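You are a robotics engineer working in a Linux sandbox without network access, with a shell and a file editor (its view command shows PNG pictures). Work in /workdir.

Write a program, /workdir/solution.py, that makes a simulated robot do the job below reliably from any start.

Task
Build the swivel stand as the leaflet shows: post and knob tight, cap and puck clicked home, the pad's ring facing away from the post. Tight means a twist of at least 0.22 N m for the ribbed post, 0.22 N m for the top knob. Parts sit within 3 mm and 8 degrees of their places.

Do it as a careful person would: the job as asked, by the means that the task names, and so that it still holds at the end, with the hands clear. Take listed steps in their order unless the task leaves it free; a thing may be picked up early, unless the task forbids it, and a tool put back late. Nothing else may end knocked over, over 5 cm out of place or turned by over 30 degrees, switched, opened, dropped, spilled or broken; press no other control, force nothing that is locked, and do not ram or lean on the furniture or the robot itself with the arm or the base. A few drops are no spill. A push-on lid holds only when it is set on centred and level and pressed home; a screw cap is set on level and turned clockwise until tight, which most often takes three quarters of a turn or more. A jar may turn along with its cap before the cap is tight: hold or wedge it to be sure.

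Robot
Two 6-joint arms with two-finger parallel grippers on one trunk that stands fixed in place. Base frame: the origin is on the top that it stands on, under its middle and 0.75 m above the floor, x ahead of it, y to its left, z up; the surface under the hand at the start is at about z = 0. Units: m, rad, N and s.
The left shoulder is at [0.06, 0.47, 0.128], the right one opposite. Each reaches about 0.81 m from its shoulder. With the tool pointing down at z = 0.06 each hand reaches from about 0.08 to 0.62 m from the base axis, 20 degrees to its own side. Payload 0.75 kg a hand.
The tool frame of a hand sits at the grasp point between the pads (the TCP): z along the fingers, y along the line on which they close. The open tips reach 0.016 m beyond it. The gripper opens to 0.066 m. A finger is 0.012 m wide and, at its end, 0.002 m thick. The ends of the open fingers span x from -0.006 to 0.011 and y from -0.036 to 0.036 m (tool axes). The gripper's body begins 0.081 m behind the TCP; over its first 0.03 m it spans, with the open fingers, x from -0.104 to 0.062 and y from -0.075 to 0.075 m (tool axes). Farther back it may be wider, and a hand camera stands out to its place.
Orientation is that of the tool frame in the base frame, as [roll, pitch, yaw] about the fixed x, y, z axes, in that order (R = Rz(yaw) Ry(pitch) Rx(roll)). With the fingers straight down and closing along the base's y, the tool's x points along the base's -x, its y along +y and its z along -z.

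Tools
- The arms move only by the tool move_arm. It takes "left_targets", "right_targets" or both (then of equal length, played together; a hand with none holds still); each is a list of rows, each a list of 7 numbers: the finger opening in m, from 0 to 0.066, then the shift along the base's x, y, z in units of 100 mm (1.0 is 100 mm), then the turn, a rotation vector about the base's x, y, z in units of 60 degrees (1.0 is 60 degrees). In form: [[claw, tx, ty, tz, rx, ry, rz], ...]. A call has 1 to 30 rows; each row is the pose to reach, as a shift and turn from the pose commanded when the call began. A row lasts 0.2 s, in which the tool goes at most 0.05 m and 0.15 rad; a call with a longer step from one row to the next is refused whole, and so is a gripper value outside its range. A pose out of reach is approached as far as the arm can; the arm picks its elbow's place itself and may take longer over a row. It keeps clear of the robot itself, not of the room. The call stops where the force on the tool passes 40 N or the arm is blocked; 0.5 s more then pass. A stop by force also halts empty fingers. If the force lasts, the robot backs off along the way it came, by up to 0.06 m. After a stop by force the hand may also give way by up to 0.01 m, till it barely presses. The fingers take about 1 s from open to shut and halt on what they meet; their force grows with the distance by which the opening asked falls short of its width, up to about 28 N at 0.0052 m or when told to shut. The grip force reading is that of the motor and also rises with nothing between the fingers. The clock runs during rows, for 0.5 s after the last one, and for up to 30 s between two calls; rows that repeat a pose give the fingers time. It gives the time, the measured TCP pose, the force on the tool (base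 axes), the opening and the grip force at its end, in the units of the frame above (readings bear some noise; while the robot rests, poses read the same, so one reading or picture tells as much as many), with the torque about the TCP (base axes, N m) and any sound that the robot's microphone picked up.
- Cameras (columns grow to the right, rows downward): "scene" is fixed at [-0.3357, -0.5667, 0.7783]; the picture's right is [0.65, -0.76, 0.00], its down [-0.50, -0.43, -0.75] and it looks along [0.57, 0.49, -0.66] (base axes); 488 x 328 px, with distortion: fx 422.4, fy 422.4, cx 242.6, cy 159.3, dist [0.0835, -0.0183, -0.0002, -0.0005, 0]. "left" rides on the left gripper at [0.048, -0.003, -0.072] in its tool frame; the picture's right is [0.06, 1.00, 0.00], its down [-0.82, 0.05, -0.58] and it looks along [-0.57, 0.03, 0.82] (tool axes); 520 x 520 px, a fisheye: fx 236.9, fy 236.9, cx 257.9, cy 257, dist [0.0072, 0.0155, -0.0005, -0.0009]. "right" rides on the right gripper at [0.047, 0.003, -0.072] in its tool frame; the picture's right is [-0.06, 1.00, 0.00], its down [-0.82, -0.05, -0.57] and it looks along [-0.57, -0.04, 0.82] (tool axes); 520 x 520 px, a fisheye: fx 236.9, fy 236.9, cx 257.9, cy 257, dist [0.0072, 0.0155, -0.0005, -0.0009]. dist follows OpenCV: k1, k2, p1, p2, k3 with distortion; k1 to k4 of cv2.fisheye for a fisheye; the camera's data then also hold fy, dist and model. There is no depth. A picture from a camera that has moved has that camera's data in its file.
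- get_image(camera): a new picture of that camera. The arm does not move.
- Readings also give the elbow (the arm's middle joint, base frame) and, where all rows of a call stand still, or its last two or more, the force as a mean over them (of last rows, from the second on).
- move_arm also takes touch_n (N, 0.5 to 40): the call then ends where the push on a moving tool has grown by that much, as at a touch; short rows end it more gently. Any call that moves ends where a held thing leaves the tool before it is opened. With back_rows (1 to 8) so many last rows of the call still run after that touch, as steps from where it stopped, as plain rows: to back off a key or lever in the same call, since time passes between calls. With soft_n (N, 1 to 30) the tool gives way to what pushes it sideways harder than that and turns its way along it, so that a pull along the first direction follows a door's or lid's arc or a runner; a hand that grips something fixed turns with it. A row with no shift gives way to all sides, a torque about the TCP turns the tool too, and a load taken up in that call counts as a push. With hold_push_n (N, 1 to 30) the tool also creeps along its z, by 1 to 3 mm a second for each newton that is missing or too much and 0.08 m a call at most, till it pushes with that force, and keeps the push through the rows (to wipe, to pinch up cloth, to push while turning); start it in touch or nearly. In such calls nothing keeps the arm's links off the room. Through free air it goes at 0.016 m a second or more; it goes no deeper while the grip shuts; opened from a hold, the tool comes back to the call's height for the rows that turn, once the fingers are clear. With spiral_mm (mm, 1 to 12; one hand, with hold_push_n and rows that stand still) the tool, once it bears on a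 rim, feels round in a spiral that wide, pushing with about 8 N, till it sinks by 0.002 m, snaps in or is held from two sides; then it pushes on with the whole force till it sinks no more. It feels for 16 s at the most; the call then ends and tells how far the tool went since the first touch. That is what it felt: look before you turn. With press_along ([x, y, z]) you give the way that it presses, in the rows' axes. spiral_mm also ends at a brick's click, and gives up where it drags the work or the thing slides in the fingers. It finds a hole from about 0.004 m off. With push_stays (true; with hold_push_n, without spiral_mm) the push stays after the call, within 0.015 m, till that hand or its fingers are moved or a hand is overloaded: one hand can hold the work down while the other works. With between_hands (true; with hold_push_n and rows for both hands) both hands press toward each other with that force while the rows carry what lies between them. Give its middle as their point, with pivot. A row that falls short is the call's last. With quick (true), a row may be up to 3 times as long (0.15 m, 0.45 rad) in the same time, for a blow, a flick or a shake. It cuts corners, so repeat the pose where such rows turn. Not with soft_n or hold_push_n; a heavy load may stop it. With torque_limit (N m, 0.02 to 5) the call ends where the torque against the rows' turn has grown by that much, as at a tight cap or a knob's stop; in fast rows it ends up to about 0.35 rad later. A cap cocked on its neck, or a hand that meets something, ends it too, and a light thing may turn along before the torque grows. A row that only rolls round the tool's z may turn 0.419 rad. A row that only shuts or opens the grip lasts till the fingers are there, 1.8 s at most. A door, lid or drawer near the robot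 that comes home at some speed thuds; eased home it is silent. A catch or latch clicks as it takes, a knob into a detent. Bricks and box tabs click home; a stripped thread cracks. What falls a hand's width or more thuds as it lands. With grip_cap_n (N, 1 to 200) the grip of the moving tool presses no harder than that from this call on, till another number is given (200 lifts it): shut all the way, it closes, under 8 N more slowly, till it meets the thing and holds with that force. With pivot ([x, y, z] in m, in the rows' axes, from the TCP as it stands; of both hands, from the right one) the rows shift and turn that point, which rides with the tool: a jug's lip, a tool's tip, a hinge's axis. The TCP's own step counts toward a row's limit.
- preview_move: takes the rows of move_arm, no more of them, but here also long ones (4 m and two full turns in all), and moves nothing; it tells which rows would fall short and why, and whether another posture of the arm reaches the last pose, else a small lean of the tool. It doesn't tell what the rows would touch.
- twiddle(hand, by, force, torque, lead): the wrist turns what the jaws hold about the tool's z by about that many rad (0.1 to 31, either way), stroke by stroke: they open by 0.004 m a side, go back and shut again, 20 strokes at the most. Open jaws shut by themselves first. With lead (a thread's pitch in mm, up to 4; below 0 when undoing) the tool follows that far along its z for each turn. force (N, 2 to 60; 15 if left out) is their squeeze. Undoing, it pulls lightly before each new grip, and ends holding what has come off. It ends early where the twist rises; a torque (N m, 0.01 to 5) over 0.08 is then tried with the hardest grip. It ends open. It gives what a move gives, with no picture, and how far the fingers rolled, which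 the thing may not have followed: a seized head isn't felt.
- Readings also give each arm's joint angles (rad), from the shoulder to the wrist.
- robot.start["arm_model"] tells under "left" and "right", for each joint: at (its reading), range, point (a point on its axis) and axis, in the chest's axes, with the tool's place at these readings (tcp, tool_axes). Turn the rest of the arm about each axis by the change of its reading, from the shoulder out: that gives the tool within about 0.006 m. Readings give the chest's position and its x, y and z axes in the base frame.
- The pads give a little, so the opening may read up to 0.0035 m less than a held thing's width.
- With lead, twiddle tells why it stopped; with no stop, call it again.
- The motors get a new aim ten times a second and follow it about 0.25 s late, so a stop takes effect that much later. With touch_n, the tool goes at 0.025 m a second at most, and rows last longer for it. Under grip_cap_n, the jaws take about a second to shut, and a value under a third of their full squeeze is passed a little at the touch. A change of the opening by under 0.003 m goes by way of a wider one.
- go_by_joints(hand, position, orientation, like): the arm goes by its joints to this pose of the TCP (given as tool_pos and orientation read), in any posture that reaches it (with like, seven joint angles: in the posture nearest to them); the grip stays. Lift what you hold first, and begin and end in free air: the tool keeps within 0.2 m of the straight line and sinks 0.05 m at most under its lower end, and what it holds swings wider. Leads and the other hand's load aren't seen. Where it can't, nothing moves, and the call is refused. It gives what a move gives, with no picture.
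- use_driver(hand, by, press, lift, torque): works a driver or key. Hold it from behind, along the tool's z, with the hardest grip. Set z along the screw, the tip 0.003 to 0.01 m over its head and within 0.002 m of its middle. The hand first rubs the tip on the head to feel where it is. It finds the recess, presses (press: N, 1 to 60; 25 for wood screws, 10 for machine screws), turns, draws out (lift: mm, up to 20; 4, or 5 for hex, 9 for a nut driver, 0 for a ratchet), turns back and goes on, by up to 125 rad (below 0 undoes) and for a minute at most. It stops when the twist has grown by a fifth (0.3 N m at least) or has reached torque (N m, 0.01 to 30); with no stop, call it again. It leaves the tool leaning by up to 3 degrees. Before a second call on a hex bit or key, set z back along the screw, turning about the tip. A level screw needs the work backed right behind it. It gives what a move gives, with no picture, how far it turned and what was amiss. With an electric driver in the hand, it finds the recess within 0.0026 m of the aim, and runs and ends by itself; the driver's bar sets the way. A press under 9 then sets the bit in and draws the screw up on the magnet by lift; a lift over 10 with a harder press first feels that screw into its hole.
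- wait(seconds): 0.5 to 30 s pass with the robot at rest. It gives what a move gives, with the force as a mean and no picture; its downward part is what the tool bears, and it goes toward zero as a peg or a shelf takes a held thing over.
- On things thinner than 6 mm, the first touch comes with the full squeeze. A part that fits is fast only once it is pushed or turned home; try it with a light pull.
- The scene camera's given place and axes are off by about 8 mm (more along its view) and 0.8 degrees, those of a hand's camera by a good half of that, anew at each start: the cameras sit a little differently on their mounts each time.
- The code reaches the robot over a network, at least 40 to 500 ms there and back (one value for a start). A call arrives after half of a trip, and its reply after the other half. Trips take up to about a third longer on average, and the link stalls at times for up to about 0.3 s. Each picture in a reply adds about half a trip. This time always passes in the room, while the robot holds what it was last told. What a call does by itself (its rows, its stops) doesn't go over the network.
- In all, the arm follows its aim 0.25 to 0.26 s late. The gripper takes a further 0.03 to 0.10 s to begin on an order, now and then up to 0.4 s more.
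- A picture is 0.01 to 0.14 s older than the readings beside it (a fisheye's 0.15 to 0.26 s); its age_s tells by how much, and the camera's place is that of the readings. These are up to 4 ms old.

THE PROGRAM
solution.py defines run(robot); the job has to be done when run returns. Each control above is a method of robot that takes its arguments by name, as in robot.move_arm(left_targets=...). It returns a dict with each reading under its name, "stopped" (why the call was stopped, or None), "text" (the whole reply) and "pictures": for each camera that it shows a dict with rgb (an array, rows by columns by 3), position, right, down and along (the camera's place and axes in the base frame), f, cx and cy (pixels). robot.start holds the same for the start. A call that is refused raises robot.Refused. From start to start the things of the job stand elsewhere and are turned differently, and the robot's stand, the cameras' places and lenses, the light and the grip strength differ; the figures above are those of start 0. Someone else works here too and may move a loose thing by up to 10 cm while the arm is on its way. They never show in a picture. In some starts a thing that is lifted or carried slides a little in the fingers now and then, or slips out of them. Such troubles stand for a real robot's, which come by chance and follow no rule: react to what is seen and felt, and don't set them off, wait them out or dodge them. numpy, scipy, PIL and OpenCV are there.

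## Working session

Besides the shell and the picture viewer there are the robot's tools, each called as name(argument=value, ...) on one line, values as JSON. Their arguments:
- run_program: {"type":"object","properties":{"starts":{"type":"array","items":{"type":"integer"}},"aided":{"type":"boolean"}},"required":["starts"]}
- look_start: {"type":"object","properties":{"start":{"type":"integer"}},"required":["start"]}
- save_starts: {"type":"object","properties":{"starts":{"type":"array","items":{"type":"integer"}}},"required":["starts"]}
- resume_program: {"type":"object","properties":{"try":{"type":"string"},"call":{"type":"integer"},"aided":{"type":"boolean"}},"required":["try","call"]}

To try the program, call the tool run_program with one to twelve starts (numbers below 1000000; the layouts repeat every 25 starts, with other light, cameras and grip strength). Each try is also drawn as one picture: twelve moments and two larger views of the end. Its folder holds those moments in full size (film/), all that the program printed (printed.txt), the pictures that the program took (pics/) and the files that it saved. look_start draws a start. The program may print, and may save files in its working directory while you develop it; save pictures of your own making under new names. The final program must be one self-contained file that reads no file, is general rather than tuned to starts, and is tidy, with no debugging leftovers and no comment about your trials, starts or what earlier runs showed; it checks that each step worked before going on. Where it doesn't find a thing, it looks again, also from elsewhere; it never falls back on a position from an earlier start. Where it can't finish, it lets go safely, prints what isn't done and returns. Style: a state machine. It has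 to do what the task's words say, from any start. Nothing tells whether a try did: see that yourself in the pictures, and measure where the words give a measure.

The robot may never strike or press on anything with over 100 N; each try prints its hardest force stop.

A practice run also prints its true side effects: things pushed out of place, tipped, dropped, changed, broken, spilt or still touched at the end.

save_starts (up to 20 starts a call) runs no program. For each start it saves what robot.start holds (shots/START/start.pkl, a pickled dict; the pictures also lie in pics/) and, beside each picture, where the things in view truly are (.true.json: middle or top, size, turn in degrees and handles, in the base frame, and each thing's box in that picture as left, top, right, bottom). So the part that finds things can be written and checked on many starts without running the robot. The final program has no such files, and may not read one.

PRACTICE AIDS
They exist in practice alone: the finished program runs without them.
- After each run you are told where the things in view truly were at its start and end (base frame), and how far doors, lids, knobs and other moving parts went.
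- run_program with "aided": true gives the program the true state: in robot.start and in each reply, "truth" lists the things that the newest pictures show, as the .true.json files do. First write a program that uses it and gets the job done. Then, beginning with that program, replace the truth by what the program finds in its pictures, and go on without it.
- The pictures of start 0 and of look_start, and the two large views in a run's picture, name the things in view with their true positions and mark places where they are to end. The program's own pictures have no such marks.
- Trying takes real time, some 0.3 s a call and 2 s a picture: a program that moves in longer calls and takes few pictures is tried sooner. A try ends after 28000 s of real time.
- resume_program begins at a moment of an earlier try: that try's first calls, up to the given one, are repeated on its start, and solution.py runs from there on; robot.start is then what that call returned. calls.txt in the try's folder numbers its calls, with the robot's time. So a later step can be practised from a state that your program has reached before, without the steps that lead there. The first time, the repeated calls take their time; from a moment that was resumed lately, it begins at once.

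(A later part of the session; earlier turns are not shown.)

```bash
cd /workdir; mkdir -p src; cat > src/a_base.py <<'E'
import itertools
from dataclasses import dataclass, field

import cv2
import numpy as np
from scipy.spatial.transform import Rotation

MM = 1e-3
DEG = np.pi / 180
HANDS = ("left", "right")
OPEN = 0.066
UP = np.array([0.0, 0.0, 1.0])
DOWN = np.diag([-1.0, 1.0, -1.0])


# ---------------------------------------------------------------- poses

def rx(a):
    c, s = np.cos(a), np.sin(a)
    return np.array([[1.0, 0, 0], [0, c, -s], [0, s, c]])


def ry(a):
    c, s = np.cos(a), np.sin(a)
    return np.array([[c, 0, s], [0, 1.0, 0], [-s, 0, c]])


def rz(a):
    c, s = np.cos(a), np.sin(a)
    return np.array([[c, -s, 0], [s, c, 0], [0, 0, 1.0]])


def turn(vector):
    return cv2.Rodrigues(np.array(vector, float))[0]


def turn_vector(R):
    return Rotation.from_matrix(R).as_rotvec()


def pose(p=(0, 0, 0), R=None):
    T = np.eye(4)
    T[:3, 3] = p
    if R is not None:
        T[:3, :3] = R
    return T


def inverse(T):
    return pose(-T[:3, 3] @ T[:3, :3], T[:3, :3].T)


def apply(T, points):
    return np.asarray(points) @ T[:3, :3].T + T[:3, 3]


def shifted(T, shift):
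    return pose(T[:3, 3] + shift, T[:3, :3])


def nudged(T, twist):
    """T shifted by twist[:3] and turned about its own origin by twist[3:], in base axes."""
    return pose(T[:3, 3] + twist[:3], turn(twist[3:]) @ T[:3, :3])


def twist_between(A, B):
    """The twist that nudges A onto B."""
    return np.r_[B[:3, 3] - A[:3, 3], turn_vector(B[:3, :3] @ A[:3, :3].T)]


def yaw_of(T):
    return np.arctan2(T[1, 0] - T[0, 1], T[0, 0] + T[1, 1])


def tilt_of(T):
    return np.arccos(min(1.0, abs(T[2, 2])))


def wrap(a, period=2 * np.pi):
    return (a + period / 2) % period - period / 2


def norm(v):
    return np.sqrt((np.asarray(v) ** 2).sum(-1))


def unit(v):
    return v / np.maximum(norm(v), 1e-12)[..., None]


def cross(a, b):
    return a[..., [1, 2, 0]] * b[..., [2, 0, 1]] - a[..., [2, 0, 1]] * b[..., [1, 2, 0]]


# ---------------------------------------------------------------- kinematics

SIDE = {"left": -1.0, "right": 1.0}
SHOULDER = {"left": np.array([0.06, 0.47, 0.128]), "right": np.array([0.06, -0.47, 0.128])}
UPPER_ARM, FOREARM, WRIST_TO_TCP, ELBOW_SET = 0.30588, 0.3, 0.19974, 0.1959
JOINT_MIN = np.array([-2.9, -1.7, 0.42, -1.5, 0.4, -2.97])
JOINT_MAX = np.array([2.9, 1.17, 3.02, 1.5, 2.14, 2.97])


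def joint_axes(hand, q):
    """The tool pose, and each joint's axis and a point on it."""
    s, shoulder = SIDE[hand], SHOULDER[hand]
    waist = rz(s * q[0])
    elbow = shoulder + (waist @ ry(q[1] + ELBOW_SET))[:, 2] * UPPER_ARM
    forearm = waist @ ry(q[1] + q[2]) @ rz(s * q[3])
    wrist = elbow + forearm[:, 2] * FOREARM
    R = forearm @ ry(q[4]) @ rz(s * q[5])
    axes = np.array([s * UP, waist[:, 1], waist[:, 1], s * forearm[:, 2], forearm[:, 1], s * R[:, 2]])
    return pose(wrist + R[:, 2] * WRIST_TO_TCP, R), axes, np.array([shoulder] * 2 + [elbow] + [wrist] * 3)


def forward(hand, q):
    return joint_axes(hand, q)[0]


def jacobian(hand, q):
    T, axes, points = joint_axes(hand, q)
    return np.vstack([cross(axes, T[:3, 3] - points).T, axes.T])


def joints_for(hand, T):
    """Elbow-up joint angles; the elbow is straight where T is too far away."""
    s = SIDE[hand]
    wrist = T[:3, 3] - T[:3, 2] * WRIST_TO_TCP - SHOULDER[hand]
    heading = np.arctan2(wrist[1], wrist[0])
    span = np.clip(norm(wrist), 0.02, UPPER_ARM + FOREARM - 1e-6)
    slope = np.arctan2(norm(wrist[:2]), wrist[2])
    upper = slope - np.arccos((UPPER_ARM ** 2 + span ** 2 - FOREARM ** 2) / (2 * UPPER_ARM * span)) - ELBOW_SET
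    fore = slope + np.arccos((FOREARM ** 2 + span ** 2 - UPPER_ARM ** 2) / (2 * FOREARM * span))
    M = (rz(heading) @ ry(fore)).T @ T[:3, :3]
    return np.array([s * heading, upper, fore - upper, s * np.arctan2(M[1, 2], M[0, 2]),
                     np.arccos(np.clip(M[2, 2], -1, 1)), s * np.arctan2(M[2, 1], -M[2, 0])])


def joint_margin(hand, T):
    """How far (rad) the tightest joint is from its limit; below zero T is out of reach."""
    q = joints_for(hand, T)
    return min((q - JOINT_MIN).min(), (JOINT_MAX - q).min())
E
cat > src/b_shapes.py <<'E'


# ---------------------------------------------------------------- shapes of the parts

TABLE, DARK, DARK_SIDE, WHITE, WHITE_SIDE, STEEL, STEEL_SIDE, RED, RED_SIDE = range(9)
# Colours relative to that of the table top.
COLOURS = np.array([[0.85, 0.85, 0.85], [0.45, 0.32, 0.27], [0.15, 0.13, 0.12], [1.9, 1.35, 1.1],
                    [1.0, 0.75, 0.6], [1.25, 0.89, 0.74], [0.7, 0.65, 0.62], [1.4, 0.25, 0.2],
                    [0.7, 0.15, 0.13]])
OCTAGON = np.array([[1, 0], [0, 1], [0.70711, 0.70711], [0.70711, -0.70711]])


@dataclass(eq=False)
class Solid:
    """A rounded rectangle (a circle if half equals corner) drawn out along z, maybe with a hole."""
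    half: np.ndarray
    corner: float
    low: float
    high: float
    paint: int
    frame: np.ndarray
    hole: "Solid" = None
    outlines: str = "top foot sides"

    def span(self, origin, rays):
        """Where rays (own frame) enter and leave, and whether they enter by an end face."""
        rays = np.where(abs(rays) < 1e-9, 1e-9, rays)
        a, b = (self.low - origin[2]) / rays[:, 2], (self.high - origin[2]) / rays[:, 2]
        if self.half.max() <= self.corner:
            square = rays[:, 0] ** 2 + rays[:, 1] ** 2
            middle = -(rays[:, :2] @ origin[:2]) / square
            under = middle ** 2 - (origin[:2] @ origin[:2] - self.corner ** 2) / square
            chord = np.sign(under) * np.sqrt(abs(under))
            near, far = middle - chord, middle + chord
        else:
            reach = abs(OCTAGON) @ (self.half - self.corner) + self.corner
            speed = rays[:, :2] @ OCTAGON.T + 1e-12
            middle, chord = -(OCTAGON @ origin[:2]) / speed, reach / abs(speed)
            near, far = (middle - chord).max(1), (middle + chord).min(1)
        ends = np.minimum(a, b)
        return np.maximum(near, ends), np.minimum(far, np.maximum(a, b)), ends > near

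    def cast(self, origin, rays):
        """Depth (inf for a miss) and paint of the first surface that each ray meets."""
        near, far, on_end = self.span(origin, rays)
        if self.hole:
            enter, leave, _ = self.hole.span(origin, rays)
            inside = (enter <= near + 1e-7) & (leave > near)
            on_floor = origin[2] + leave * rays[:, 2] < self.hole.low + 1e-6
            near, on_end = np.where(inside, leave + 1e-7, near), np.where(inside, on_floor, on_end)
        return np.where((near < far) & (near > 0), near, np.inf), np.where(on_end, self.paint, self.paint + 1)

    def distance(self, points):
        """Distance of points (own frame) from the surface, below zero inside."""
        d = abs(points[:, :2]) - (self.half - self.corner)
        side = norm(np.maximum(d, 0)) + np.minimum(d.max(1), 0) - self.corner
        end = np.maximum(self.low - points[:, 2], points[:, 2] - self.high)
        return np.hypot(np.maximum(side, 0), np.maximum(end, 0)) + np.minimum(np.maximum(side, end), 0)

    def rim(self, step):
        """Points round the outline as (corner x, corner y, angle of the normal)."""
        if self.half.max() <= self.corner:
            count = int(np.clip(2 * np.pi * self.corner / step, 12, 110))
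            return np.c_[np.zeros((count, 2)), np.arange(count) * 2 * np.pi / count]
        rows = []
        for k, (x, y) in enumerate(((1, 0), (0, 1), (-1, 0), (0, -1))):
            count = int(np.clip(2 * self.half[1 - k % 2] / step, 3, 30))
            rows += [(x or t, y or t, k * np.pi / 2) for t in (2 * np.arange(count) + 1) / count - 1]
        return np.array(rows)

    def marks(self, eye, step):
        """Points on the outlines seen from eye, as rim() plus (share of the height, is upright)."""
        rim, rows = self.rim(step), [np.zeros((0, 5))]
        for name, level in (("foot", 0.0), ("top", 1.0)):
            if name in self.outlines:
                rows.append(np.c_[rim, np.full(len(rim), level), np.zeros(len(rim))])
        if "sides" in self.outlines:
            signs = np.array([[1, 1], [-1, 1], [-1, -1], [1, -1]])
            towards = signs * (self.half - self.corner) - eye[:2]
            ahead = np.arctan2(-eye[1], -eye[0])
            bearing = wrap(np.arctan2(towards[:, 1], towards[:, 0]) - ahead)
            spread = np.arcsin(np.minimum(1, self.corner / norm(towards)))
            count = int(np.clip((self.high - self.low) * norm(eye[:2]) / norm(eye) / step, 1, 16))
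            for side in (1, -1):
                k = np.argmax(side * bearing + spread)
                angle = ahead + bearing[k] + side * (spread[k] + np.pi / 2)
                rows.append(np.array([(*signs[k], angle, (i + 0.5) / count, 1) for i in range(count)]))
        return np.vstack(rows)

    def points(self, marks):
        """Places and tangents of marks in the part's frame."""
        c, s = np.cos(marks[:, 2]), np.sin(marks[:, 2])
        places = np.c_[marks[:, :2] * (self.half - self.corner) + self.corner * np.c_[c, s],
                       self.low + marks[:, 3] * (self.high - self.low)]
        tangents = np.where(marks[:, 4:] > 0, UP, np.c_[-s, c, 0 * c])
        return apply(self.frame, places), tangents @ self.frame[:3, :3].T


def box(half, corner, low, high, paint, at=(0, 0), yaw=0, hole=None, outlines="top foot sides", frame=None):
    """A solid from sizes in mm and degrees; hole is (half, corner, floor)."""
    frame = pose((at[0] * MM, at[1] * MM, 0), rz(yaw * DEG)) if frame is None else frame
    if hole:
        hole = box(*hole, high, paint, frame=frame, outlines="top foot" if hole[2] <= 0 else "top")
    return Solid(np.array(half) * MM, corner * MM, low * MM, high * MM, paint, frame, hole, outlines)


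def disc(radius, low, high, paint, bore=None, floor=None, **more):
    hole = bore and ((bore, bore), bore, low if floor is None else floor)
    return box((radius, radius), radius, low, high, paint, hole=hole, **more)
E
cat > src/c_vision.py <<'E'


# ---------------------------------------------------------------- hand cameras

# Corners of a finger's outline in the tool frame, for the finger at +y with the gripper shut.
FINGER = np.array([[19.9, 27.5, -41.4], [9.04, 0.2, 16.29], [-0.96, -0.14, 15.46], [-30.14, 8.08, -63.74],
                   [-18.29, 7.22, -45.18], [-19.7, 8.39, -74.51]]) * MM
FINGER_EDGES = ((0, 1, 0.4, 0.95, 16), (1, 2, 0.15, 0.85, 6), (2, 3, 0.03, 0.85, 20), (4, 5, 0.5, 0.85, 6))
FINGER_COVER = np.array([[11.5, -1.5, 18], [-2, -1.7, 16], [-30, 6, -64], [-20, 6, -75], [20, 80, -75],
                         [33, 80, -38], [25, 19, -33]]) * MM


@dataclass(eq=False)
class Body:
    """A rigid thing: its solids and where it is."""
    kind: str
    solids: list
    T: np.ndarray


class Lens:
    """A fisheye lens."""

    def __init__(self, picture):
        self.f, self.centre = picture["f"], np.array([picture["cx"], picture["cy"]])
        self.angle = np.linspace(0, 2.0, 801)
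        self.radius = self.f * self.angle * np.polyval([*picture["dist"][::-1], 1], self.angle ** 2)

    def project(self, points):
        off_axis = np.maximum(norm(points[..., :2]), 1e-12)
        radius = np.interp(np.arctan2(off_axis, points[..., 2]), self.angle, self.radius)
        return self.centre + points[..., :2] * (radius / off_axis)[..., None]

    def rays(self, pixels):
        offset = pixels - self.centre
        angle = np.interp(norm(offset), self.radius, self.angle)[..., None]
        return np.concatenate([unit(offset) * np.sin(angle), np.cos(angle)], -1)


def sample(image, pixels, how=cv2.INTER_LINEAR):
    """The image's values at pixels of any array shape."""
    flat = pixels.reshape(-1, 2).astype(np.float32)
    grid = np.zeros((len(flat) // 256 + 1, 256, 2), np.float32)
    grid.reshape(-1, 2)[:len(flat)] = flat
    values = cv2.remap(image, grid, None, how).reshape(-1, *image.shape[2:])
    return values[:len(flat)].reshape(*pixels.shape[:-1], *image.shape[2:])


def finger_points(corners, opening, side):
    return (corners + [0, opening / 2, 0]) * [1, side, 1]


class Photo:
    """A hand camera's picture, in colours relative to the table's, and where it is free of fingers."""

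    def __init__(self, picture, mount, opening):
        self.lens, rgb = Lens(picture), picture["rgb"]
        rows, columns = np.indices(rgb.shape[:2])
        self.off_centre = np.hypot(columns - self.lens.centre[0], rows - self.lens.centre[1]) / self.lens.f
        self.free = ((self.off_centre < 1.16) & (rows < 455)).astype(np.uint8)
        self.free[:3] = self.free[:, :3] = self.free[:, -3:] = 0
        for side in (1, -1):
            corners = finger_points(FINGER_COVER, opening, side)
            outline = np.linspace(corners, np.roll(corners, -1, 0), 12, axis=1).reshape(-1, 3)
            cv2.fillPoly(self.free, [self.lens.project(apply(inverse(mount), outline)).round().astype(np.int32)], 0)
        seen = rgb[::3, ::3][self.free[::3, ::3] > 0].astype(np.float32)
        blue = seen[(seen[:, 2] > 1.25 * seen[:, 0]) & (seen[:, 1] > 1.15 * seen[:, 0]) & (seen[:, 2] > 80)]
        table = np.percentile(blue, 60, axis=0) if len(blue) > 50 else (110, 155, 185)
        self.colour = cv2.GaussianBlur(rgb.astype(np.float32) / np.float32(table), (0, 0), 0.6)

    def shows(self, pixels):
        return sample(self.free, pixels, cv2.INTER_NEAREST) > 0


def cast(bodies, origin, rays):
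    """Depth, paint and solid number of what each ray meets first among the bodies."""
    depth, paint, number = np.full(len(rays), np.inf), np.zeros(len(rays), int), np.zeros(len(rays), int)
    for k, (body, solid) in enumerate(((b, s) for b in bodies for s in b.solids), 1):
        T = body.T @ solid.frame
        middle = T[:3, 3] + T[:3, 2] * (solid.low + solid.high) / 2 - origin
        bound = solid.half @ solid.half + (solid.high - solid.low) ** 2 / 4
        near = np.flatnonzero((rays @ middle) ** 2 > middle @ middle - bound)
        if len(near):
            d, p = solid.cast((origin - T[:3, 3]) @ T[:3, :3], rays[near] @ T[:3, :3])
            first = d < depth[near]
            depth[near[first]], paint[near[first]], number[near[first]] = d[first], p[first], k
    return depth, paint, number


@dataclass
class Edges:
    """Points of a body's outline, each with the plane through the camera in which it was seen."""
    points: np.ndarray
    planes: np.ndarray
    weights: np.ndarray
    expected: float
    codes: np.ndarray = None  # DEV

    def errors(self, camera, T):
        """In pixels."""
        return (unit(apply(inverse(camera) @ T, self.points)) * self.planes).sum(1)

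    def normal_equations(self, camera, T, scale):
        """Robust least squares for a twist of the body; scale is the error (pixels) still trusted."""
        levers = self.points @ T[:3, :3].T
        sights = levers + T[:3, 3] - camera[:3, 3]
        pull = self.planes @ camera[:3, :3].T / norm(sights)[:, None]
        errors = (sights * pull).sum(1)
        J = np.hstack([pull, cross(levers, pull)])
        weighted = J.T * (self.weights / (1 + (errors / scale) ** 2) ** 2 / max(scale, 0.8) ** 2)
        return weighted @ J, weighted @ errors

    def agreement(self, camera, T):
        """The share of the expected outline that was seen where the body is thought to be."""
        return (self.weights * (abs(self.errors(camera, T)) < 1.0)).sum() / max(self.expected, 6.0)


def find_edges(photo, camera, wanted, bodies, reach):
    """Look for the outlines of the wanted bodies up to reach pixels from where they are expected."""
    eye, lens, rows = camera[:3, 3], photo.lens, []
    codes = []  # DEV
    for k, body in enumerate(wanted):
        seen_from = inverse(camera) @ body.T
        for solid in body.solids:
            local_eye = apply(inverse(body.T @ solid.frame), eye)
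            for shape in filter(None, (solid, solid.hole)):
                marks = shape.marks(local_eye, 3.5 * norm(local_eye - UP * solid.high) / lens.f)
                places, tangents = shape.points(marks)
                rows.append(np.c_[places, apply(seen_from, places), tangents @ seen_from[:3, :3].T,
                                  np.full(len(marks), k)])
                codes.append(np.c_[marks, np.full((len(marks), 2), [body.solids.index(solid), shape is not solid])])  # DEV
    rows = np.vstack(rows)
    codes = np.vstack(codes)[photo.shows(lens.project(rows[:, 3:6]))]  # DEV
    rows = rows[photo.shows(lens.project(rows[:, 3:6]))]
    pixels = lens.project(rows[:, 3:6])
    along = unit(lens.project(rows[:, 3:6] + 1e-4 * rows[:, 6:9]) - pixels)
    across = along[:, ::-1] * [1, -1]

    flanks = lens.rays(np.vstack([pixels - 0.7 * across, pixels + 0.7 * across])) @ camera[:3, :3].T
    depth, paint, number = (a.reshape(2, -1) for a in cast(bodies, eye, flanks))
    distance = norm(rows[:, 3:6])
    keep = (paint[0] != paint[1]) & (depth.min(0) > distance * 0.96 - 2 * MM) & (depth.min(0) < distance + 4 * MM)
    keep |= (number[0] != number[1]) & (abs(depth.min(0) - distance) < 2 * MM) & (depth.max(0) > distance + 6 * MM)
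    rows, pixels, along, across, paint = rows[keep], pixels[keep], along[keep], across[keep], paint[:, keep]
    codes = codes[keep]  # DEV
    contrast = COLOURS[paint[1]] - COLOURS[paint[0]]
    worth = np.clip(norm(contrast) / 0.8, 0.25, 1) * np.where(paint.sum(0) == STEEL_SIDE + TABLE, 0.3, 1)

    offsets = np.arange(-reach - 1, reach + 1.01, 0.5)
    track = pixels[:, None] + offsets[:, None] * across[:, None]
    profile = sum(sample(photo.colour, track + d * along[:, None], cv2.INTER_CUBIC) for d in (-1, 0, 1)) / 3
    slope = profile[:, 2:] - profile[:, :-2]
    strength = norm(slope)
    right_way = np.clip(2.5 * (slope * unit(contrast)[:, None]).sum(2) / (strength + 1e-9), 0, 1)
    right_way[paint[0] == paint[1]] = 1
    before, at, after = strength[:, :-2], strength[:, 1:-1], strength[:, 2:]
    merit = (np.sqrt(at) * right_way[:, 1:-1] * np.exp(-0.7 * (offsets[2:-2] / reach) ** 2)
             * ((at >= before) & (at > after) & (at > 0.012) & photo.shows(track[:, 2:-2])))
    best = np.arange(len(rows)), merit.argmax(1)
    bend = np.minimum(before[best] - 2 * at[best] + after[best], -1e-9)
    offset = offsets[2:-2][best[1]] + np.clip(0.25 * (before[best] - after[best]) / bend, -0.5, 0.5)
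    found = pixels + offset[:, None] * across
    planes = cross(lens.rays(found - along / 2), lens.rays(found + along / 2))
    planes /= (planes * lens.rays(found + across)).sum(1)[:, None]
    weights = worth * np.minimum(1, at[best] / (0.06 * worth + 0.01)) * (merit[best] > 0)

    edges = {}
    for k, body in enumerate(wanted):
        own = rows[:, 9] == k
        hit = own & (weights > 0)
        edges[body] = Edges(rows[hit, :3], planes[hit], weights[hit], worth[own].sum())
        edges[body].codes = codes[hit]  # DEV
    return edges
E
cat > dev.py <<'E'
import glob,pickle,sys,time
for f in sorted(glob.glob('/workdir/src/*.py')): exec(compile(open(f).read(),f,'exec'))
np.set_printoptions(precision=2,suppress=True,linewidth=200)
def readpose(r,h): return pose(r[h+'_tool_pos'],Rotation.from_euler('xyz',r[h+'_orientation']).as_matrix())
def campose(p): 
    U,_,V=np.linalg.svd(np.stack([p['right'],p['down'],p['along']],1)); return pose(p['position'],U@V)
def sheet(ims,cols,path='/workdir/tmp/a.png'):
    ims=list(ims)
    while len(ims)%cols: ims.append(np.zeros_like(ims[0]))
    cv2.imwrite(path,np.vstack([np.hstack(ims[i:i+cols]) for i in range(0,len(ims),cols)]))
def overlay(rgb,lens,cam,E,k=2,gamma=0.6):
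    im=cv2.resize((255*(rgb[...,::-1]/255.)**gamma).astype(np.uint8),None,fx=k,fy=k,interpolation=cv2.INTER_CUBIC)
    for b,e in E.items():
        u=lens.project(apply(inverse(cam)@b.T,e.points)); r=e.errors(cam,b.T)
        for (x,y),v in zip((u+.5)*k-.5,r): cv2.circle(im,(int(x*16),int(y*16)),16,(0,255,0) if abs(v)<.6 else (0,255,255) if abs(v)<1.2 else (0,0,255),-1,cv2.LINE_AA,4)
    return im
E
python3 - <<'E'
from dev import *
ims=[pickle.load(open(f'shots/{s}/start.pkl','rb'))['pictures'][h]['rgb'] for s in range(25) for h in HANDS]
m=np.percentile([i[...,2] for i in ims],90,axis=0)
for a in range(0,200,10):
    r=np.arange(200,330); u=np.array([257.9,257])+r[:,None]*[np.cos(a*DEG),-np.sin(a*DEG)]
    v=sample(m.astype(np.float32),u); i=np.flatnonzero(v>0.8*np.median(v[:40]))[-1]; print(a,r[i],u[i].round(),end='; ')
print(); print(m[10:260:20,260])
E
```

```text
0 261 [519. 257.]; 10 265 [519. 211.]; 20 272 [513. 164.]; 30 273 [494. 121.]; 40 273 [467.  82.]; 50 273 [433.  48.]; 60 272 [394.  21.]; 70 272 [351.   1.]; 80 261 [303.  -0.]; 90 257 [258.   0.]; 100 261 [213.  -0.]; 110 273 [165.   0.]; 120 273 [121.  21.]; 130 273 [82. 48.]; 140 273 [49. 82.]; 150 273 [ 21. 121.]; 160 273 [  1. 164.]; 170 262 [ -0. 212.]; 180 258 [ -0. 257.]; 190 262 [ -0. 302.]; 
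[224.7 224.3 229.3 228.  227.5 222.3 219.1 206.4 199.6 180.7 176.1 193.1 193.3]
```

```bash
cd /workdir; sed -i 's/self.off_centre < 1.16/self.off_centre < 1.135/' src/c_vision.py; cat > tmp/ba.py <<'E'
import sys; sys.path.insert(0,'/workdir')
from dev import *
import json,os
SP={'plate':dict(r=66,h=4,r2=63.5,h2=6,pr=41,po=16.7,pi=14.7,ph=8.5,br=10,bh=47,sr=4),
'slug':dict(r=14,h=14),'cover':dict(r=66,h=20,nr=18,bore=10.7,nh=34),'trim':dict(r=19,b=11,h=8),'glide':dict(r=18,b=9,h=8),
'post':dict(r=17,h=36,r2=8.5,h2=72,r3=4),'collar':dict(r=23,h=16,b=9.3,L=56,w=8,ah=8,er=11,pr=4.5,ph=22,sq=4.7,sh=24,tr=3.5),
'link':dict(e=10.5,ec=6,h=16,hh=5.2,w=8.5,end=99,L=90,p=4.7),'socket':dict(x=15,y=9.5,h=36,sx=6,sy=3.5),
'cradle':dict(r=18,z=16,h=26,b=14.5,sr=10),'knob':dict(r=17.5,h=19,tr=12),'cap':dict(r=9,h=12),'puck':dict(r=14,h=10),
'pad':dict(w=43,lo=23,hi=123,c=9,t=4,ro=22,ri=18,rz=73)}
def shape(k,P):
    globals().update({'_'+a:b for a,b in P.items()})
    if k=='plate': return [disc(_r,0,_h,DARK),disc(_r2,_h,_h2,DARK,outlines='')]+[disc(_po,_h2,_ph,DARK,bore=_pi,at=_pr*rz(a*DEG)[:2,0],outlines='top') for a in(45,135,225,315)]+[disc(_br,_h2,_bh,DARK),disc(_sr,_bh,60,STEEL)]
    if k=='slug': return [disc(_r,0,_h,STEEL)]
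    if k=='cover': return [disc(_r,0,_h,DARK),disc(_nr,26,_nh,DARK,bore=_bore,outlines='top')]
    if k=='trim': return [disc(_r,0,_h,STEEL,bore=_b)]
    if k=='glide': return [disc(_r,0,_h,WHITE,bore=_b)]
    if k=='post': return [disc(_r,0,_h,DARK),disc(_r2,_h,_h2,STEEL),disc(_r3,_h2,86,STEEL)]
    if k=='collar':
        a=_L*.70711
        return [disc(_r,0,_h,DARK,bore=_b)]+[s for y in(1,-1) for s in(box((15,_w),0,0,_ah,DARK,at=(25,25*y),yaw=45*y),disc(_er,0,_ah,DARK,at=(a,a*y)))]+[disc(_pr,_ah,_ph,STEEL,at=(a,a)),box((_sq,_sq),0.5,_ah,_sh,STEEL,at=(a,-a)),disc(_tr,_sh,34,STEEL,at=(a,-a))]
    if k=='link': return [box((_e,_e),_ec,0,_h,DARK,hole=((_hh,_hh),0,0)),box(((_end-10)/2,_w),0,0,_h,DARK,at=(-(_end+10)/2,0)),box((_p,_p),0.5,_h,28,STEEL,at=(-_L,0))]
    if k=='socket': return [box((_x,_y),2,0,_h,DARK,hole=((_sx,_sy),0,14))]
    if k=='cradle': return [disc(_r,_z,_h,DARK,bore=_b,floor=22),disc(_sr,0,_z,DARK)]
    if k=='knob': return [disc(_r,0,_h,DARK),disc(_tr,_h-1,20,STEEL,outlines='top')]
    if k=='cap': return [disc(_r,0,_h,RED)]
    if k=='puck': return [disc(_r,0,_h,WHITE)]
    if k=='pad': return [box((_w,(_hi-_lo)/2),_c,-_t,_t,DARK,frame=pose((0,0,(_hi+_lo)/2e3),rx(np.pi/2))),disc(_ro,_t-.1,_t+.05,WHITE,bore=_ri,frame=pose((0,0,_rz/1e3),rx(np.pi/2)),outlines='top')]
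NAMES={'round base plate':'plate','steel slug':'slug','base cover':'cover','silver trim ring':'trim','white glide ring':'glide','two armed collar':'collar','pinned link':'link','pad socket':'socket','ring marked pad':'pad','watch cradle':'cradle','ribbed post':'post','top knob':'knob'}
OFF={'collar':-0.013,'link':0.0445}
def truth_bodies(T):
    B=[]
    for t in T:
        k=NAMES[t['name']]; R=rz(t['yaw']*DEG); B.append(Body(k,shape(k,SP[k]),pose(np.r_[t['centre'][:2],t['foot_top_z'][0]]+R[:,0]*OFF.get(k,0),R)))
    return B
MT=pickle.load(open('tmp/mounts.pkl','rb'))
def coarse(ph,tool,mount,B):
    "search for the camera error by overlap of the silhouettes"
    c=ph.colour; fg=((c[...,2]-0.6*c[...,0]<0.17)).astype(np.float32)
    fg=cv2.GaussianBlur(fg,(0,0),2); fg=(fg-cv2.GaussianBlur(fg,(0,0),14))*ph.free
    for rng,st in((45,3),(12,1)):
        cam=tool@mount
        g=np.stack(np.meshgrid(np.arange(0,520,4.),np.arange(0,450,4.)),-1).reshape(-1,2); r=ph.lens.rays(g)
        d,p,n=cast([b for b in B if b.kind!='pad' or norm(b.T[:3,3]-cam[:3,3])<.22],cam[:3,3],r@cam[:3,:3].T); hit=np.isfinite(d); r=r[hit]; n=n[hit]
        w=1/np.sqrt(np.bincount(n)[n]); s=max(1,len(r)//500); r=r[::s]; w=w[::s]
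        G=np.array(list(itertools.product(np.arange(-rng,rng+1,st),np.arange(-rng,rng+1,st),np.arange(-6*st,6*st+1,3*st))))/237
        Rs=Rotation.from_rotvec(G).as_matrix(); sc=sample(fg,ph.lens.project(np.einsum('gji,nj->gni',Rs,r)))@w
        cam[:3,:3]=cam[:3,:3]@Rs[sc.argmax()]; tool=cam@inverse(mount)
    return tool
def shiftJ(d):
    A=np.eye(6); A[:3,3:]=np.array([[0,d[2],-d[1]],[-d[2],0,d[0]],[d[1],-d[0],0]]); return A
if __name__=='__main__':
  W=[]
  for run,s in(('006',5),('007',3),('007',8),('007',13),('007',20)):
    L=pickle.load(open(f'runs/{run}_start{s}/log.pkl','rb')); B=truth_bodies(json.load(open(f'shots/{s}/pics/000_scene.true.json'))['things']); V=[]
    for i,l in enumerate(L):
        h=l['cam']
        if l['tag']=='leaflet' or l['read'][h+'_grip_width']<0.06: continue
        mount=campose(MT[s,h]); ph=Photo(l['pic'],mount,0.066); read=readpose(l['read'],h); tool=coarse(ph,read,mount,B)
        for reach in(12,8,5,3):
            E=find_edges(ph,tool@mount,B,B,reach)
            for it in range(4):
                H=np.diag(1/np.array([.01]*3+[.06]*3)**2); g=H@twist_between(read,tool)
                for b,e in E.items():
                    A=-shiftJ(b.T[:3,3]-tool[:3,3]); Hh,gg=e.normal_equations(tool@mount,b.T,reach/2); H=H+A.T@Hh@A; g=g+A.T@gg
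                tool=nudged(tool,-np.linalg.solve(H,g))
        ag=sum(e.agreement(tool@mount,b.T)*e.expected for b,e in E.items())/sum(e.expected for e in E.values())
        q=np.delete(l['read'][h+'_joint angles'],2)
        if s==8: print(s,i,h[0],l['tag'][:6],q,twist_between(read,tool)*[1e3,1e3,1e3,57.3,57.3,57.3],round(ag,2))
        V.append(dict(i=i,h=h,tag=l['tag'],pic=l['pic'],mount=mount,read=read,tool=tool,q=q,ag=ag,cmd=l['cmd']))
    W.append((s,[(b.kind,b.T) for b in B],V))
  pickle.dump(W,open('tmp/W.pkl','wb'))
E
time python3 tmp/ba.py
```

```text
8 3 r finger [ 0.85 -0.22  1.9   0.01  1.47  0.25] [ 1.1   5.07 -1.48  1.51 -2.38 -1.41] 0.66
8 4 r survey [ 0.59 -0.21  2.11  0.01  1.24 -0.02] [ 3.51  5.26 -0.75  0.41 -1.99 -1.19] 0.76
8 5 r survey [ 0.76 -0.39  2.16  0.02  1.08 -0.03] [-0.29  5.11  0.18  1.61 -2.31 -1.25] 0.69
8 6 r survey [ 0.81  0.26  1.45  0.02  1.44 -0.01] [ 1.8   6.46 -1.85  1.28 -1.94 -1.31] 0.65
8 7 r survey [ 1.13  0.47  1.1   0.02  1.44 -0.  ] [-1.9   8.16  0.12  1.94 -1.53 -1.46] 0.6
8 8 r survey [0.95 0.56 0.91 0.02 1.68 0.  ] [ 0.81  7.75  0.48  1.43 -1.88 -1.47] 0.63
8 9 r survey [ 0.82  0.46  1.22  0.01  1.76 -0.  ] [ 1.66  5.95 -4.9   0.94 -2.31 -1.36] 0.71
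8 10 r survey [ 1.1   0.78  0.45  0.02  1.95 -1.1 ] [-2.97  9.5   0.49  1.81 -1.5  -1.48] 0.7
8 11 r survey [ 0.55 -0.    1.69  0.15  1.59  0.85] [ 1.62  3.62 -2.   -0.2  -2.71 -1.89] 0.7
8 12 r survey [ 0.95  0.13  1.43 -0.    1.59  1.4 ] [ 2.88  4.48 -1.19  1.05 -2.24 -1.67] 0.74
8 13 r survey [ 0.56 -0.    1.87  0.2   1.26 -1.38] [-0.84  4.78 -2.    0.26 -1.77 -1.64] 0.69
8 14 r survey [ 1.   -0.41  1.93  0.02  1.65 -1.51] [-2.27  7.13 -1.47  1.13 -1.55 -1.45] 0.74
8 15 r survey [ 1.29  0.5   0.95 -0.23  1.83 -1.18] [-4.99  8.94 -1.51  2.02 -1.88 -0.73] 0.66
8 16 r survey [1.18 0.03 1.49 0.01 1.64 0.3 ] [-0.21  7.97 -1.41  1.86 -1.43 -1.51] 0.71
8 17 r survey [ 1.32 -0.17  1.71 -0.19  1.72 -1.19] [-6.14  7.98 -4.04  1.83 -1.84 -0.56] 0.72
8 18 r pinned [ 1.06  0.09  2.02  0.02  1.03 -0.02] [-0.2   6.64 -0.72  1.41 -1.4  -0.98] 0.64
8 19 r pinned [ 1.06 -0.35  2.59  0.07  0.3  -0.07] [-1.9   4.95  4.41  2.06 -0.68 -0.54] 0.66
8 20 r pinned [ 0.54 -0.05  2.37  0.86  1.03 -2.08] [-0.83 -0.95 -2.14 -1.93 -0.92 -1.91] 0.77
8 21 r pinned [ 1.62 -0.07  2.39 -0.89  0.99  2.11] [-7.54  5.32 -0.84  1.75  0.93  1.1 ] 0.63
8 22 r ring m [ 0.63 -0.2   2.57 -1.19  0.41  1.67] [-7.41  7.82 -0.95  2.9   1.13  1.13] 0.46
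8 23 r ring m [ 0.93  0.    2.17 -0.85  1.04  1.9 ] [-1.57  6.9   0.23  1.66 -0.06  0.91] 0.59
8 24 r ring m [ 0.52 -0.33  2.14 -0.22  0.97  0.6 ] [-2.84  4.49  2.59  1.07 -3.58 -0.7 ] 0.63
8 25 r ring m [ 0.34  0.04  1.68  0.02  1.45 -1.23] [ 1.4   5.25 -1.47  0.01 -2.03 -1.25] 0.72
8 29 l finger [ 0.84 -0.23  1.9   0.02  1.48  0.25] [ 6.8  -0.17  0.87  2.89 -0.74 -3.44] 0.57
8 30 l survey [0.99 0.59 0.7  0.02 1.86 0.  ] [ 6.1  -0.98  0.56  2.19 -0.56 -2.55] 0.72
8 31 l survey [ 1.03 -0.45  2.29  0.02  1.18 -0.02] [ 6.83  0.25 -0.14  2.34 -1.24 -3.86] 0.7
8 32 l survey [ 1.01  0.71  0.72  0.02  1.74 -0.01] [ 5.4   0.23 -0.27  2.15 -0.56 -2.94] 0.73
8 33 l survey [ 0.92  0.51  0.83  0.02  2.   -0.  ] [ 4.2   1.38  0.42  2.31 -0.07 -2.54] 0.71
8 34 l survey [ 1.01  0.05  1.78  0.02  1.3  -0.01] [ 5.97  0.33 -1.51  2.11 -1.06 -3.89] 0.58
8 35 l survey [ 1.22  0.12  1.58  0.02  1.41 -0.01] [ 6.49  0.22 -0.41  1.95 -1.31 -3.47] 0.64
8 36 l survey [ 0.66 -0.1   1.72  0.02  1.55 -0.55] [ 3.35  0.3   1.13  2.78 -0.33 -3.38] 0.73
8 37 l survey [ 1.14  0.56  1.06  0.11  1.49 -0.91] [ 2.89 -0.35 -1.15  2.03 -1.05 -3.46] 0.63
8 38 l survey [ 1.04 -0.02  1.49 -0.    1.66  1.09] [ 7.62  4.66  1.22  2.26 -1.28 -2.76] 0.66
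8 39 l survey [0.78 0.19 1.25 0.   1.7  0.76] [ 8.51  1.69  0.58  2.63 -0.19 -2.99] 0.78
8 40 l survey [ 1.21  0.03  1.79  0.01  1.34 -1.48] [ 4.92  2.24  1.99  2.06 -0.33 -4.01] 0.53
8 41 l survey [ 0.94  0.4   1.04 -0.    1.5   0.09] [ 6.16  0.58  0.01  2.59 -1.08 -2.85] 0.81
8 42 l survey [ 0.82  0.56  1.   -0.01  1.58  1.39] [ 4.51  3.93 -1.45  2.58 -0.79 -3.1 ] 0.7
8 43 l survey [ 0.63 -0.35  1.99  0.01  1.5   0.77] [ 4.88  2.88  1.8   3.23 -0.21 -3.51] 0.68
8 44 l base c [ 0.4   0.02  2.06  0.02  1.06 -0.02] [ 5.55 -0.42  0.67  3.1   0.91 -3.9 ] 0.73
8 45 l base c [ 0.39 -0.4   2.62  0.1   0.32 -0.11] [ 2.79 -4.49 -1.32  3.83  0.14 -4.24] 0.63
8 46 l base c [ 0.99 -0.13  2.42 -0.85  1.04  2.11] [10.14 -2.47  6.74  4.17 -1.05 -5.79] 0.57
8 47 l base c [-0.18 -0.1   2.4   0.83  1.08 -2.09] [-2.91 -5.94 -1.52  1.19 -0.48 -5.18] 0.65
8 48 l ribbed [ 0.71  0.19  1.66  0.02  1.29 -0.01] [ 6.29 -0.62 -0.94  2.76  0.08 -3.96] 0.58
8 49 l ribbed [ 0.72 -0.28  2.34  0.04  0.47 -0.05] [ 3.86 -4.15 -2.03  3.52 -1.13 -4.21] 0.55
8 50 l ribbed [ 1.18  0.02  2.14 -0.83  1.06  1.91] [ 9.58 -3.42  6.35  3.53 -1.95 -2.87] 0.6
8 51 l ribbed [ 0.27  0.04  2.11  0.81  1.1  -1.9 ] [-4.6  -5.56 -4.44  0.93 -0.68 -4.92] 0.63
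real	2m32.854s
user	3m3.947s
sys	0m13.223s
```

```bash
cd /workdir; export OPENBLAS_NUM_THREADS=1; cat > tmp/ba2.py <<'E'
import sys; sys.path.insert(0,'/workdir'); sys.path.insert(0,'/workdir/tmp')
from ba import *
W=pickle.load(open('tmp/W.pkl','rb'))
if os.path.exists('tmp/W2.pkl'):
    W,S2=pickle.load(open('tmp/W2.pkl','rb'))
    for k in S2: SP[k].update(S2[k])
    for k,v in eval(sys.argv[2]).items(): SP[k].update(v)
else:
  for s,B,V in W:
    g=np.stack(np.meshgrid(np.arange(.03,.5,.002),np.arange(-.52,.3,.002)),-1); G=np.concatenate([g,0*g[...,:1]+.009],-1); acc=np.zeros(G.shape); n=np.zeros(G.shape[:2])
    for v in V:
        if v['ag']<.5: continue
        ph=Photo(v['pic'],v['mount'],.066); X=apply(inverse(v['tool']@v['mount']),G); u=ph.lens.project(X); w=ph.shows(u)/norm(X)**3
        acc+=sample(ph.colour,u)*w[...,None]; n+=w
    m=cv2.GaussianBlur(acc/(n[...,None]+1),(0,0),4)
    for k,T in B: m[norm(g-T[:2,3])<(.07 if k=='pad' else .04)]=1
    m[norm(g)<.08]=1
    for k,f in(('cap',m[...,0]-2*m[...,1]),('puck',m[...,0]+m[...,1])):
        i=np.unravel_index(f.argmax(),f.shape); print(s,k,g[i].round(3).tolist(),f.max()); B.append((k,pose((*g[i],0))))
keys=[(k,a) for k in SP for a in SP[k]]; S0={k:dict(v) for k,v in SP.items()}
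FIX={('plate','r'):66,('cover','r'):66,('slug','h'):14,('trim','h'):8,('glide','h'):8,('cover','nh'):34,('socket','h'):36,('cradle','h'):26}
for reach in eval(sys.argv[1]):
    N=len(keys); idx={}
    for s,B,V in W:
        for j in range(len(B)): idx[s,'b',j]=N; N+=6
        for j in range(len(V)): idx[s,'v',j]=N; N+=6
    H=np.zeros((N,N)); g=np.zeros(N); sol={k:shape(k,SP[k]) for k in SP}; dsol={(k,a):shape(k,{**SP[k],a:SP[k][a]+.01}) for k,a in keys}; AG={}
    for i,(k,a) in enumerate(keys):
        w,x0=(1/.1**2,FIX[k,a]) if (k,a) in FIX else (1/1.**2,SP[k][a]); H[i,i]+=w; g[i]+=w*(SP[k][a]-x0)
    def pts(S,c):
        X=np.zeros((len(c),3))
        for a,b in set(map(tuple,c[:,5:].astype(int))):
            m=(c[:,5]==a)&(c[:,6]==b); X[m]=(S[a].hole if b else S[a]).points(c[m])[0]
        return X
    for s,B,V in W:
        BB=[Body(k,sol[k],T) for k,T in B]; TB=truth_bodies(json.load(open(f'shots/{s}/pics/000_scene.true.json'))['things'])
        for j,b in enumerate(BB):
            sg=np.array([.0001 if j<16 and b.kind not in OFF else .01]*2+[1e-6,1e-5,1e-5,.01]); i=idx[s,'b',j]
            if b.kind=='pad': sg[3:5]=.01
            H[i:i+6,i:i+6]+=np.diag(1/sg**2)
            if j<16: g[i:i+6]+=twist_between(TB[j].T,b.T)/sg**2
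        for jv,v in enumerate(V):
            iv=idx[s,'v',jv]; H[iv:iv+6,iv:iv+6]+=np.diag(1/np.array([.005]*3+[.03]*3)**2)
            if v['ag']<.45: continue
            ph=Photo(v['pic'],v['mount'],.066); cam=v['tool']@v['mount']; E=find_edges(ph,cam,[b for b in BB if norm(b.T[:3,3]-cam[:3,3])<.55],BB,reach)
            v['ag2']=sum(e.agreement(cam,b.T)*e.expected for b,e in E.items())/sum(e.expected for e in E.values())
            for b,e in E.items():
                if len(e.points)<5: continue
                AG.setdefault(b.kind,[]).append((e.agreement(cam,b.T),e.expected))
                lev=e.points@b.T[:3,:3].T; si=lev+b.T[:3,3]-cam[:3,3]; pull=e.planes@cam[:3,:3].T/norm(si)[:,None]; r=(si*pull).sum(1)
                Jb=np.hstack([pull,cross(lev,pull)]); Jv=-Jb@shiftJ(b.T[:3,3]-v['tool'][:3,3]); ks=[i for i,k in enumerate(keys) if k[0]==b.kind]
                Js=np.stack([(((pts(dsol[keys[i]],e.codes)-e.points)/.01@b.T[:3,:3].T)*pull).sum(1) for i in ks],1)
                J=np.hstack([Js,Jb,Jv]); ib=idx[s,'b',BB.index(b)]; I=np.r_[ks,ib:ib+6,iv:iv+6]; w=e.weights/(1+(r/(reach*.45))**2)**2
                H[np.ix_(I,I)]+=(J.T*w)@J; g[I]+=(J.T*w)@r
            v['H']=H[iv:iv+6,iv:iv+6].copy()
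    x=-np.linalg.solve(H,g)*1.2
    for i,(k,a) in enumerate(keys): SP[k][a]+=x[i]
    for s,B,V in W:
        for j,(k,T) in enumerate(B): i=idx[s,'b',j]; B[j]=(k,nudged(T,x[i:i+6]))
        for j,v in enumerate(V): i=idx[s,'v',j]; v['tool']=nudged(v['tool'],x[i:i+6])
    print(reach,abs(x[:len(keys)]).max(),{k:round(float(np.average(np.array(a)[:,0],weights=np.array(a)[:,1]**2)),2) for k,a in AG.items()},flush=True)
for k in SP: print(k,{a:round(float(v),2) for a,v in SP[k].items()})
pickle.dump((W,SP),open('tmp/W2.pkl','wb'))
E
time python3 tmp/ba2.py "[6,6,5,4,3,3,2.5,2.5]"
```

```text
5 cap [0.192, 0.038] 0.01049575846580908
5 puck [0.498, -0.186] 2.7853532864069632
3 cap [0.108, 0.026] -0.06585293037975837
3 puck [0.498, -0.04] 2.61666082012377
8 cap [0.338, -0.074] -0.0043741070948513094
8 puck [0.39, -0.094] 2.970131831756773
13 cap [0.098, -0.44] -0.09221109529077795
13 puck [0.498, 0.208] 2.723586092234833
20 cap [0.45, -0.196] 0.07785455027841559
20 puck [0.09, -0.102] 3.0810439800420664
6 2.943963567470486 {'link': 0.77, 'pad': 0.58, 'knob': 0.58, 'puck': 0.4, 'slug': 0.69, 'trim': 0.41, 'glide': 0.58, 'cradle': 0.73, 'socket': 0.76, 'plate': 0.81, 'collar': 0.28, 'cap': 0.66, 'cover': 0.75, 'post': 0.26}
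6 0.8855285284853068 {'link': 0.81, 'pad': 0.89, 'knob': 0.81, 'puck': 0.56, 'slug': 0.86, 'trim': 0.87, 'glide': 0.94, 'cradle': 0.82, 'socket': 0.87, 'plate': 0.9, 'collar': 0.67, 'cap': 0.9, 'cover': 0.87, 'post': 0.66}
5 0.3667801801291165 {'link': 0.82, 'pad': 0.93, 'knob': 0.87, 'puck': 0.57, 'slug': 0.87, 'trim': 0.91, 'glide': 0.95, 'cradle': 0.84, 'socket': 0.88, 'plate': 0.92, 'collar': 0.79, 'cap': 0.93, 'cover': 0.9, 'post': 0.78}
4 0.240408655383907 {'link': 0.83, 'pad': 0.93, 'knob': 0.89, 'puck': 0.6, 'slug': 0.87, 'trim': 0.92, 'glide': 0.95, 'cradle': 0.86, 'socket': 0.89, 'plate': 0.93, 'collar': 0.8, 'cap': 0.93, 'cover': 0.9, 'post': 0.79}
3 0.20348606389897197 {'link': 0.84, 'pad': 0.93, 'knob': 0.9, 'puck': 0.61, 'slug': 0.88, 'trim': 0.92, 'glide': 0.95, 'cradle': 0.87, 'socket': 0.89, 'plate': 0.93, 'collar': 0.81, 'cap': 0.93, 'cover': 0.9, 'post': 0.8}
3 0.10299402121121747 {'link': 0.83, 'pad': 0.92, 'knob': 0.91, 'puck': 0.61, 'slug': 0.88, 'trim': 0.92, 'glide': 0.95, 'cradle': 0.88, 'socket': 0.89, 'plate': 0.93, 'collar': 0.81, 'cap': 0.93, 'cover': 0.9, 'post': 0.8}
2.5 0.12846892434549312 {'link': 0.84, 'pad': 0.92, 'knob': 0.91, 'puck': 0.61, 'slug': 0.88, 'trim': 0.92, 'glide': 0.95, 'cradle': 0.89, 'socket': 0.9, 'plate': 0.93, 'collar': 0.81, 'cap': 0.93, 'cover': 0.9, 'post': 0.8}
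2.5 0.05952080476010128 {'link': 0.83, 'pad': 0.92, 'knob': 0.91, 'puck': 0.62, 'slug': 0.88, 'trim': 0.92, 'glide': 0.95, 'cradle': 0.88, 'socket': 0.9, 'plate': 0.93, 'collar': 0.81, 'cap': 0.93, 'cover': 0.89, 'post': 0.8}
plate {'r': 65.88, 'h': 4.5, 'r2': 63.5, 'h2': 8.1, 'pr': 38.25, 'po': 15.57, 'pi': 15.64, 'ph': 10.65, 'br': 10.78, 'bh': 45.12, 'sr': 2.96}
slug {'r': 13.46, 'h': 13.24}
cover {'r': 65.31, 'h': 19.85, 'nr': 19.76, 'bore': 11.41, 'nh': 34.11}
trim {'r': 20.8, 'b': 11.61, 'h': 7.44}
glide {'r': 19.44, 'b': 9.16, 'h': 7.37}
post {'r': 19.4, 'h': 39.6, 'r2': 8.73, 'h2': 71.69, 'r3': 3.52}
collar {'r': 23.9, 'h': 17.33, 'b': 9.33, 'L': 56.09, 'w': 7.94, 'ah': 9.12, 'er': 10.82, 'pr': 3.72, 'ph': 21.41, 'sq': 4.85, 'sh': 24.31, 'tr': 2.44}
link {'e': 10.63, 'ec': 7.51, 'h': 15.23, 'hh': 5.04, 'w': 8.55, 'end': 99.06, 'L': 89.26, 'p': 3.84}
socket {'x': 15.71, 'y': 9.81, 'h': 35.84, 'sx': 6.3, 'sy': 4.56}
cradle {'r': 17.85, 'z': 16.91, 'h': 25.32, 'b': 14.15, 'sr': 10.47}
knob {'r': 19.01, 'h': 17.4, 'tr': 12.19}
cap {'r': 8.68, 'h': 10.19}
puck {'r': 13.89, 'h': 11.3}
pad {'w': 42.29, 'lo': 21.81, 'hi': 122.48, 'c': 9.56, 't': 3.53, 'ro': 23.38, 'ri': 19.29, 'rz': 75.84}
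real	0m52.159s
user	0m51.231s
sys	0m0.647s
```

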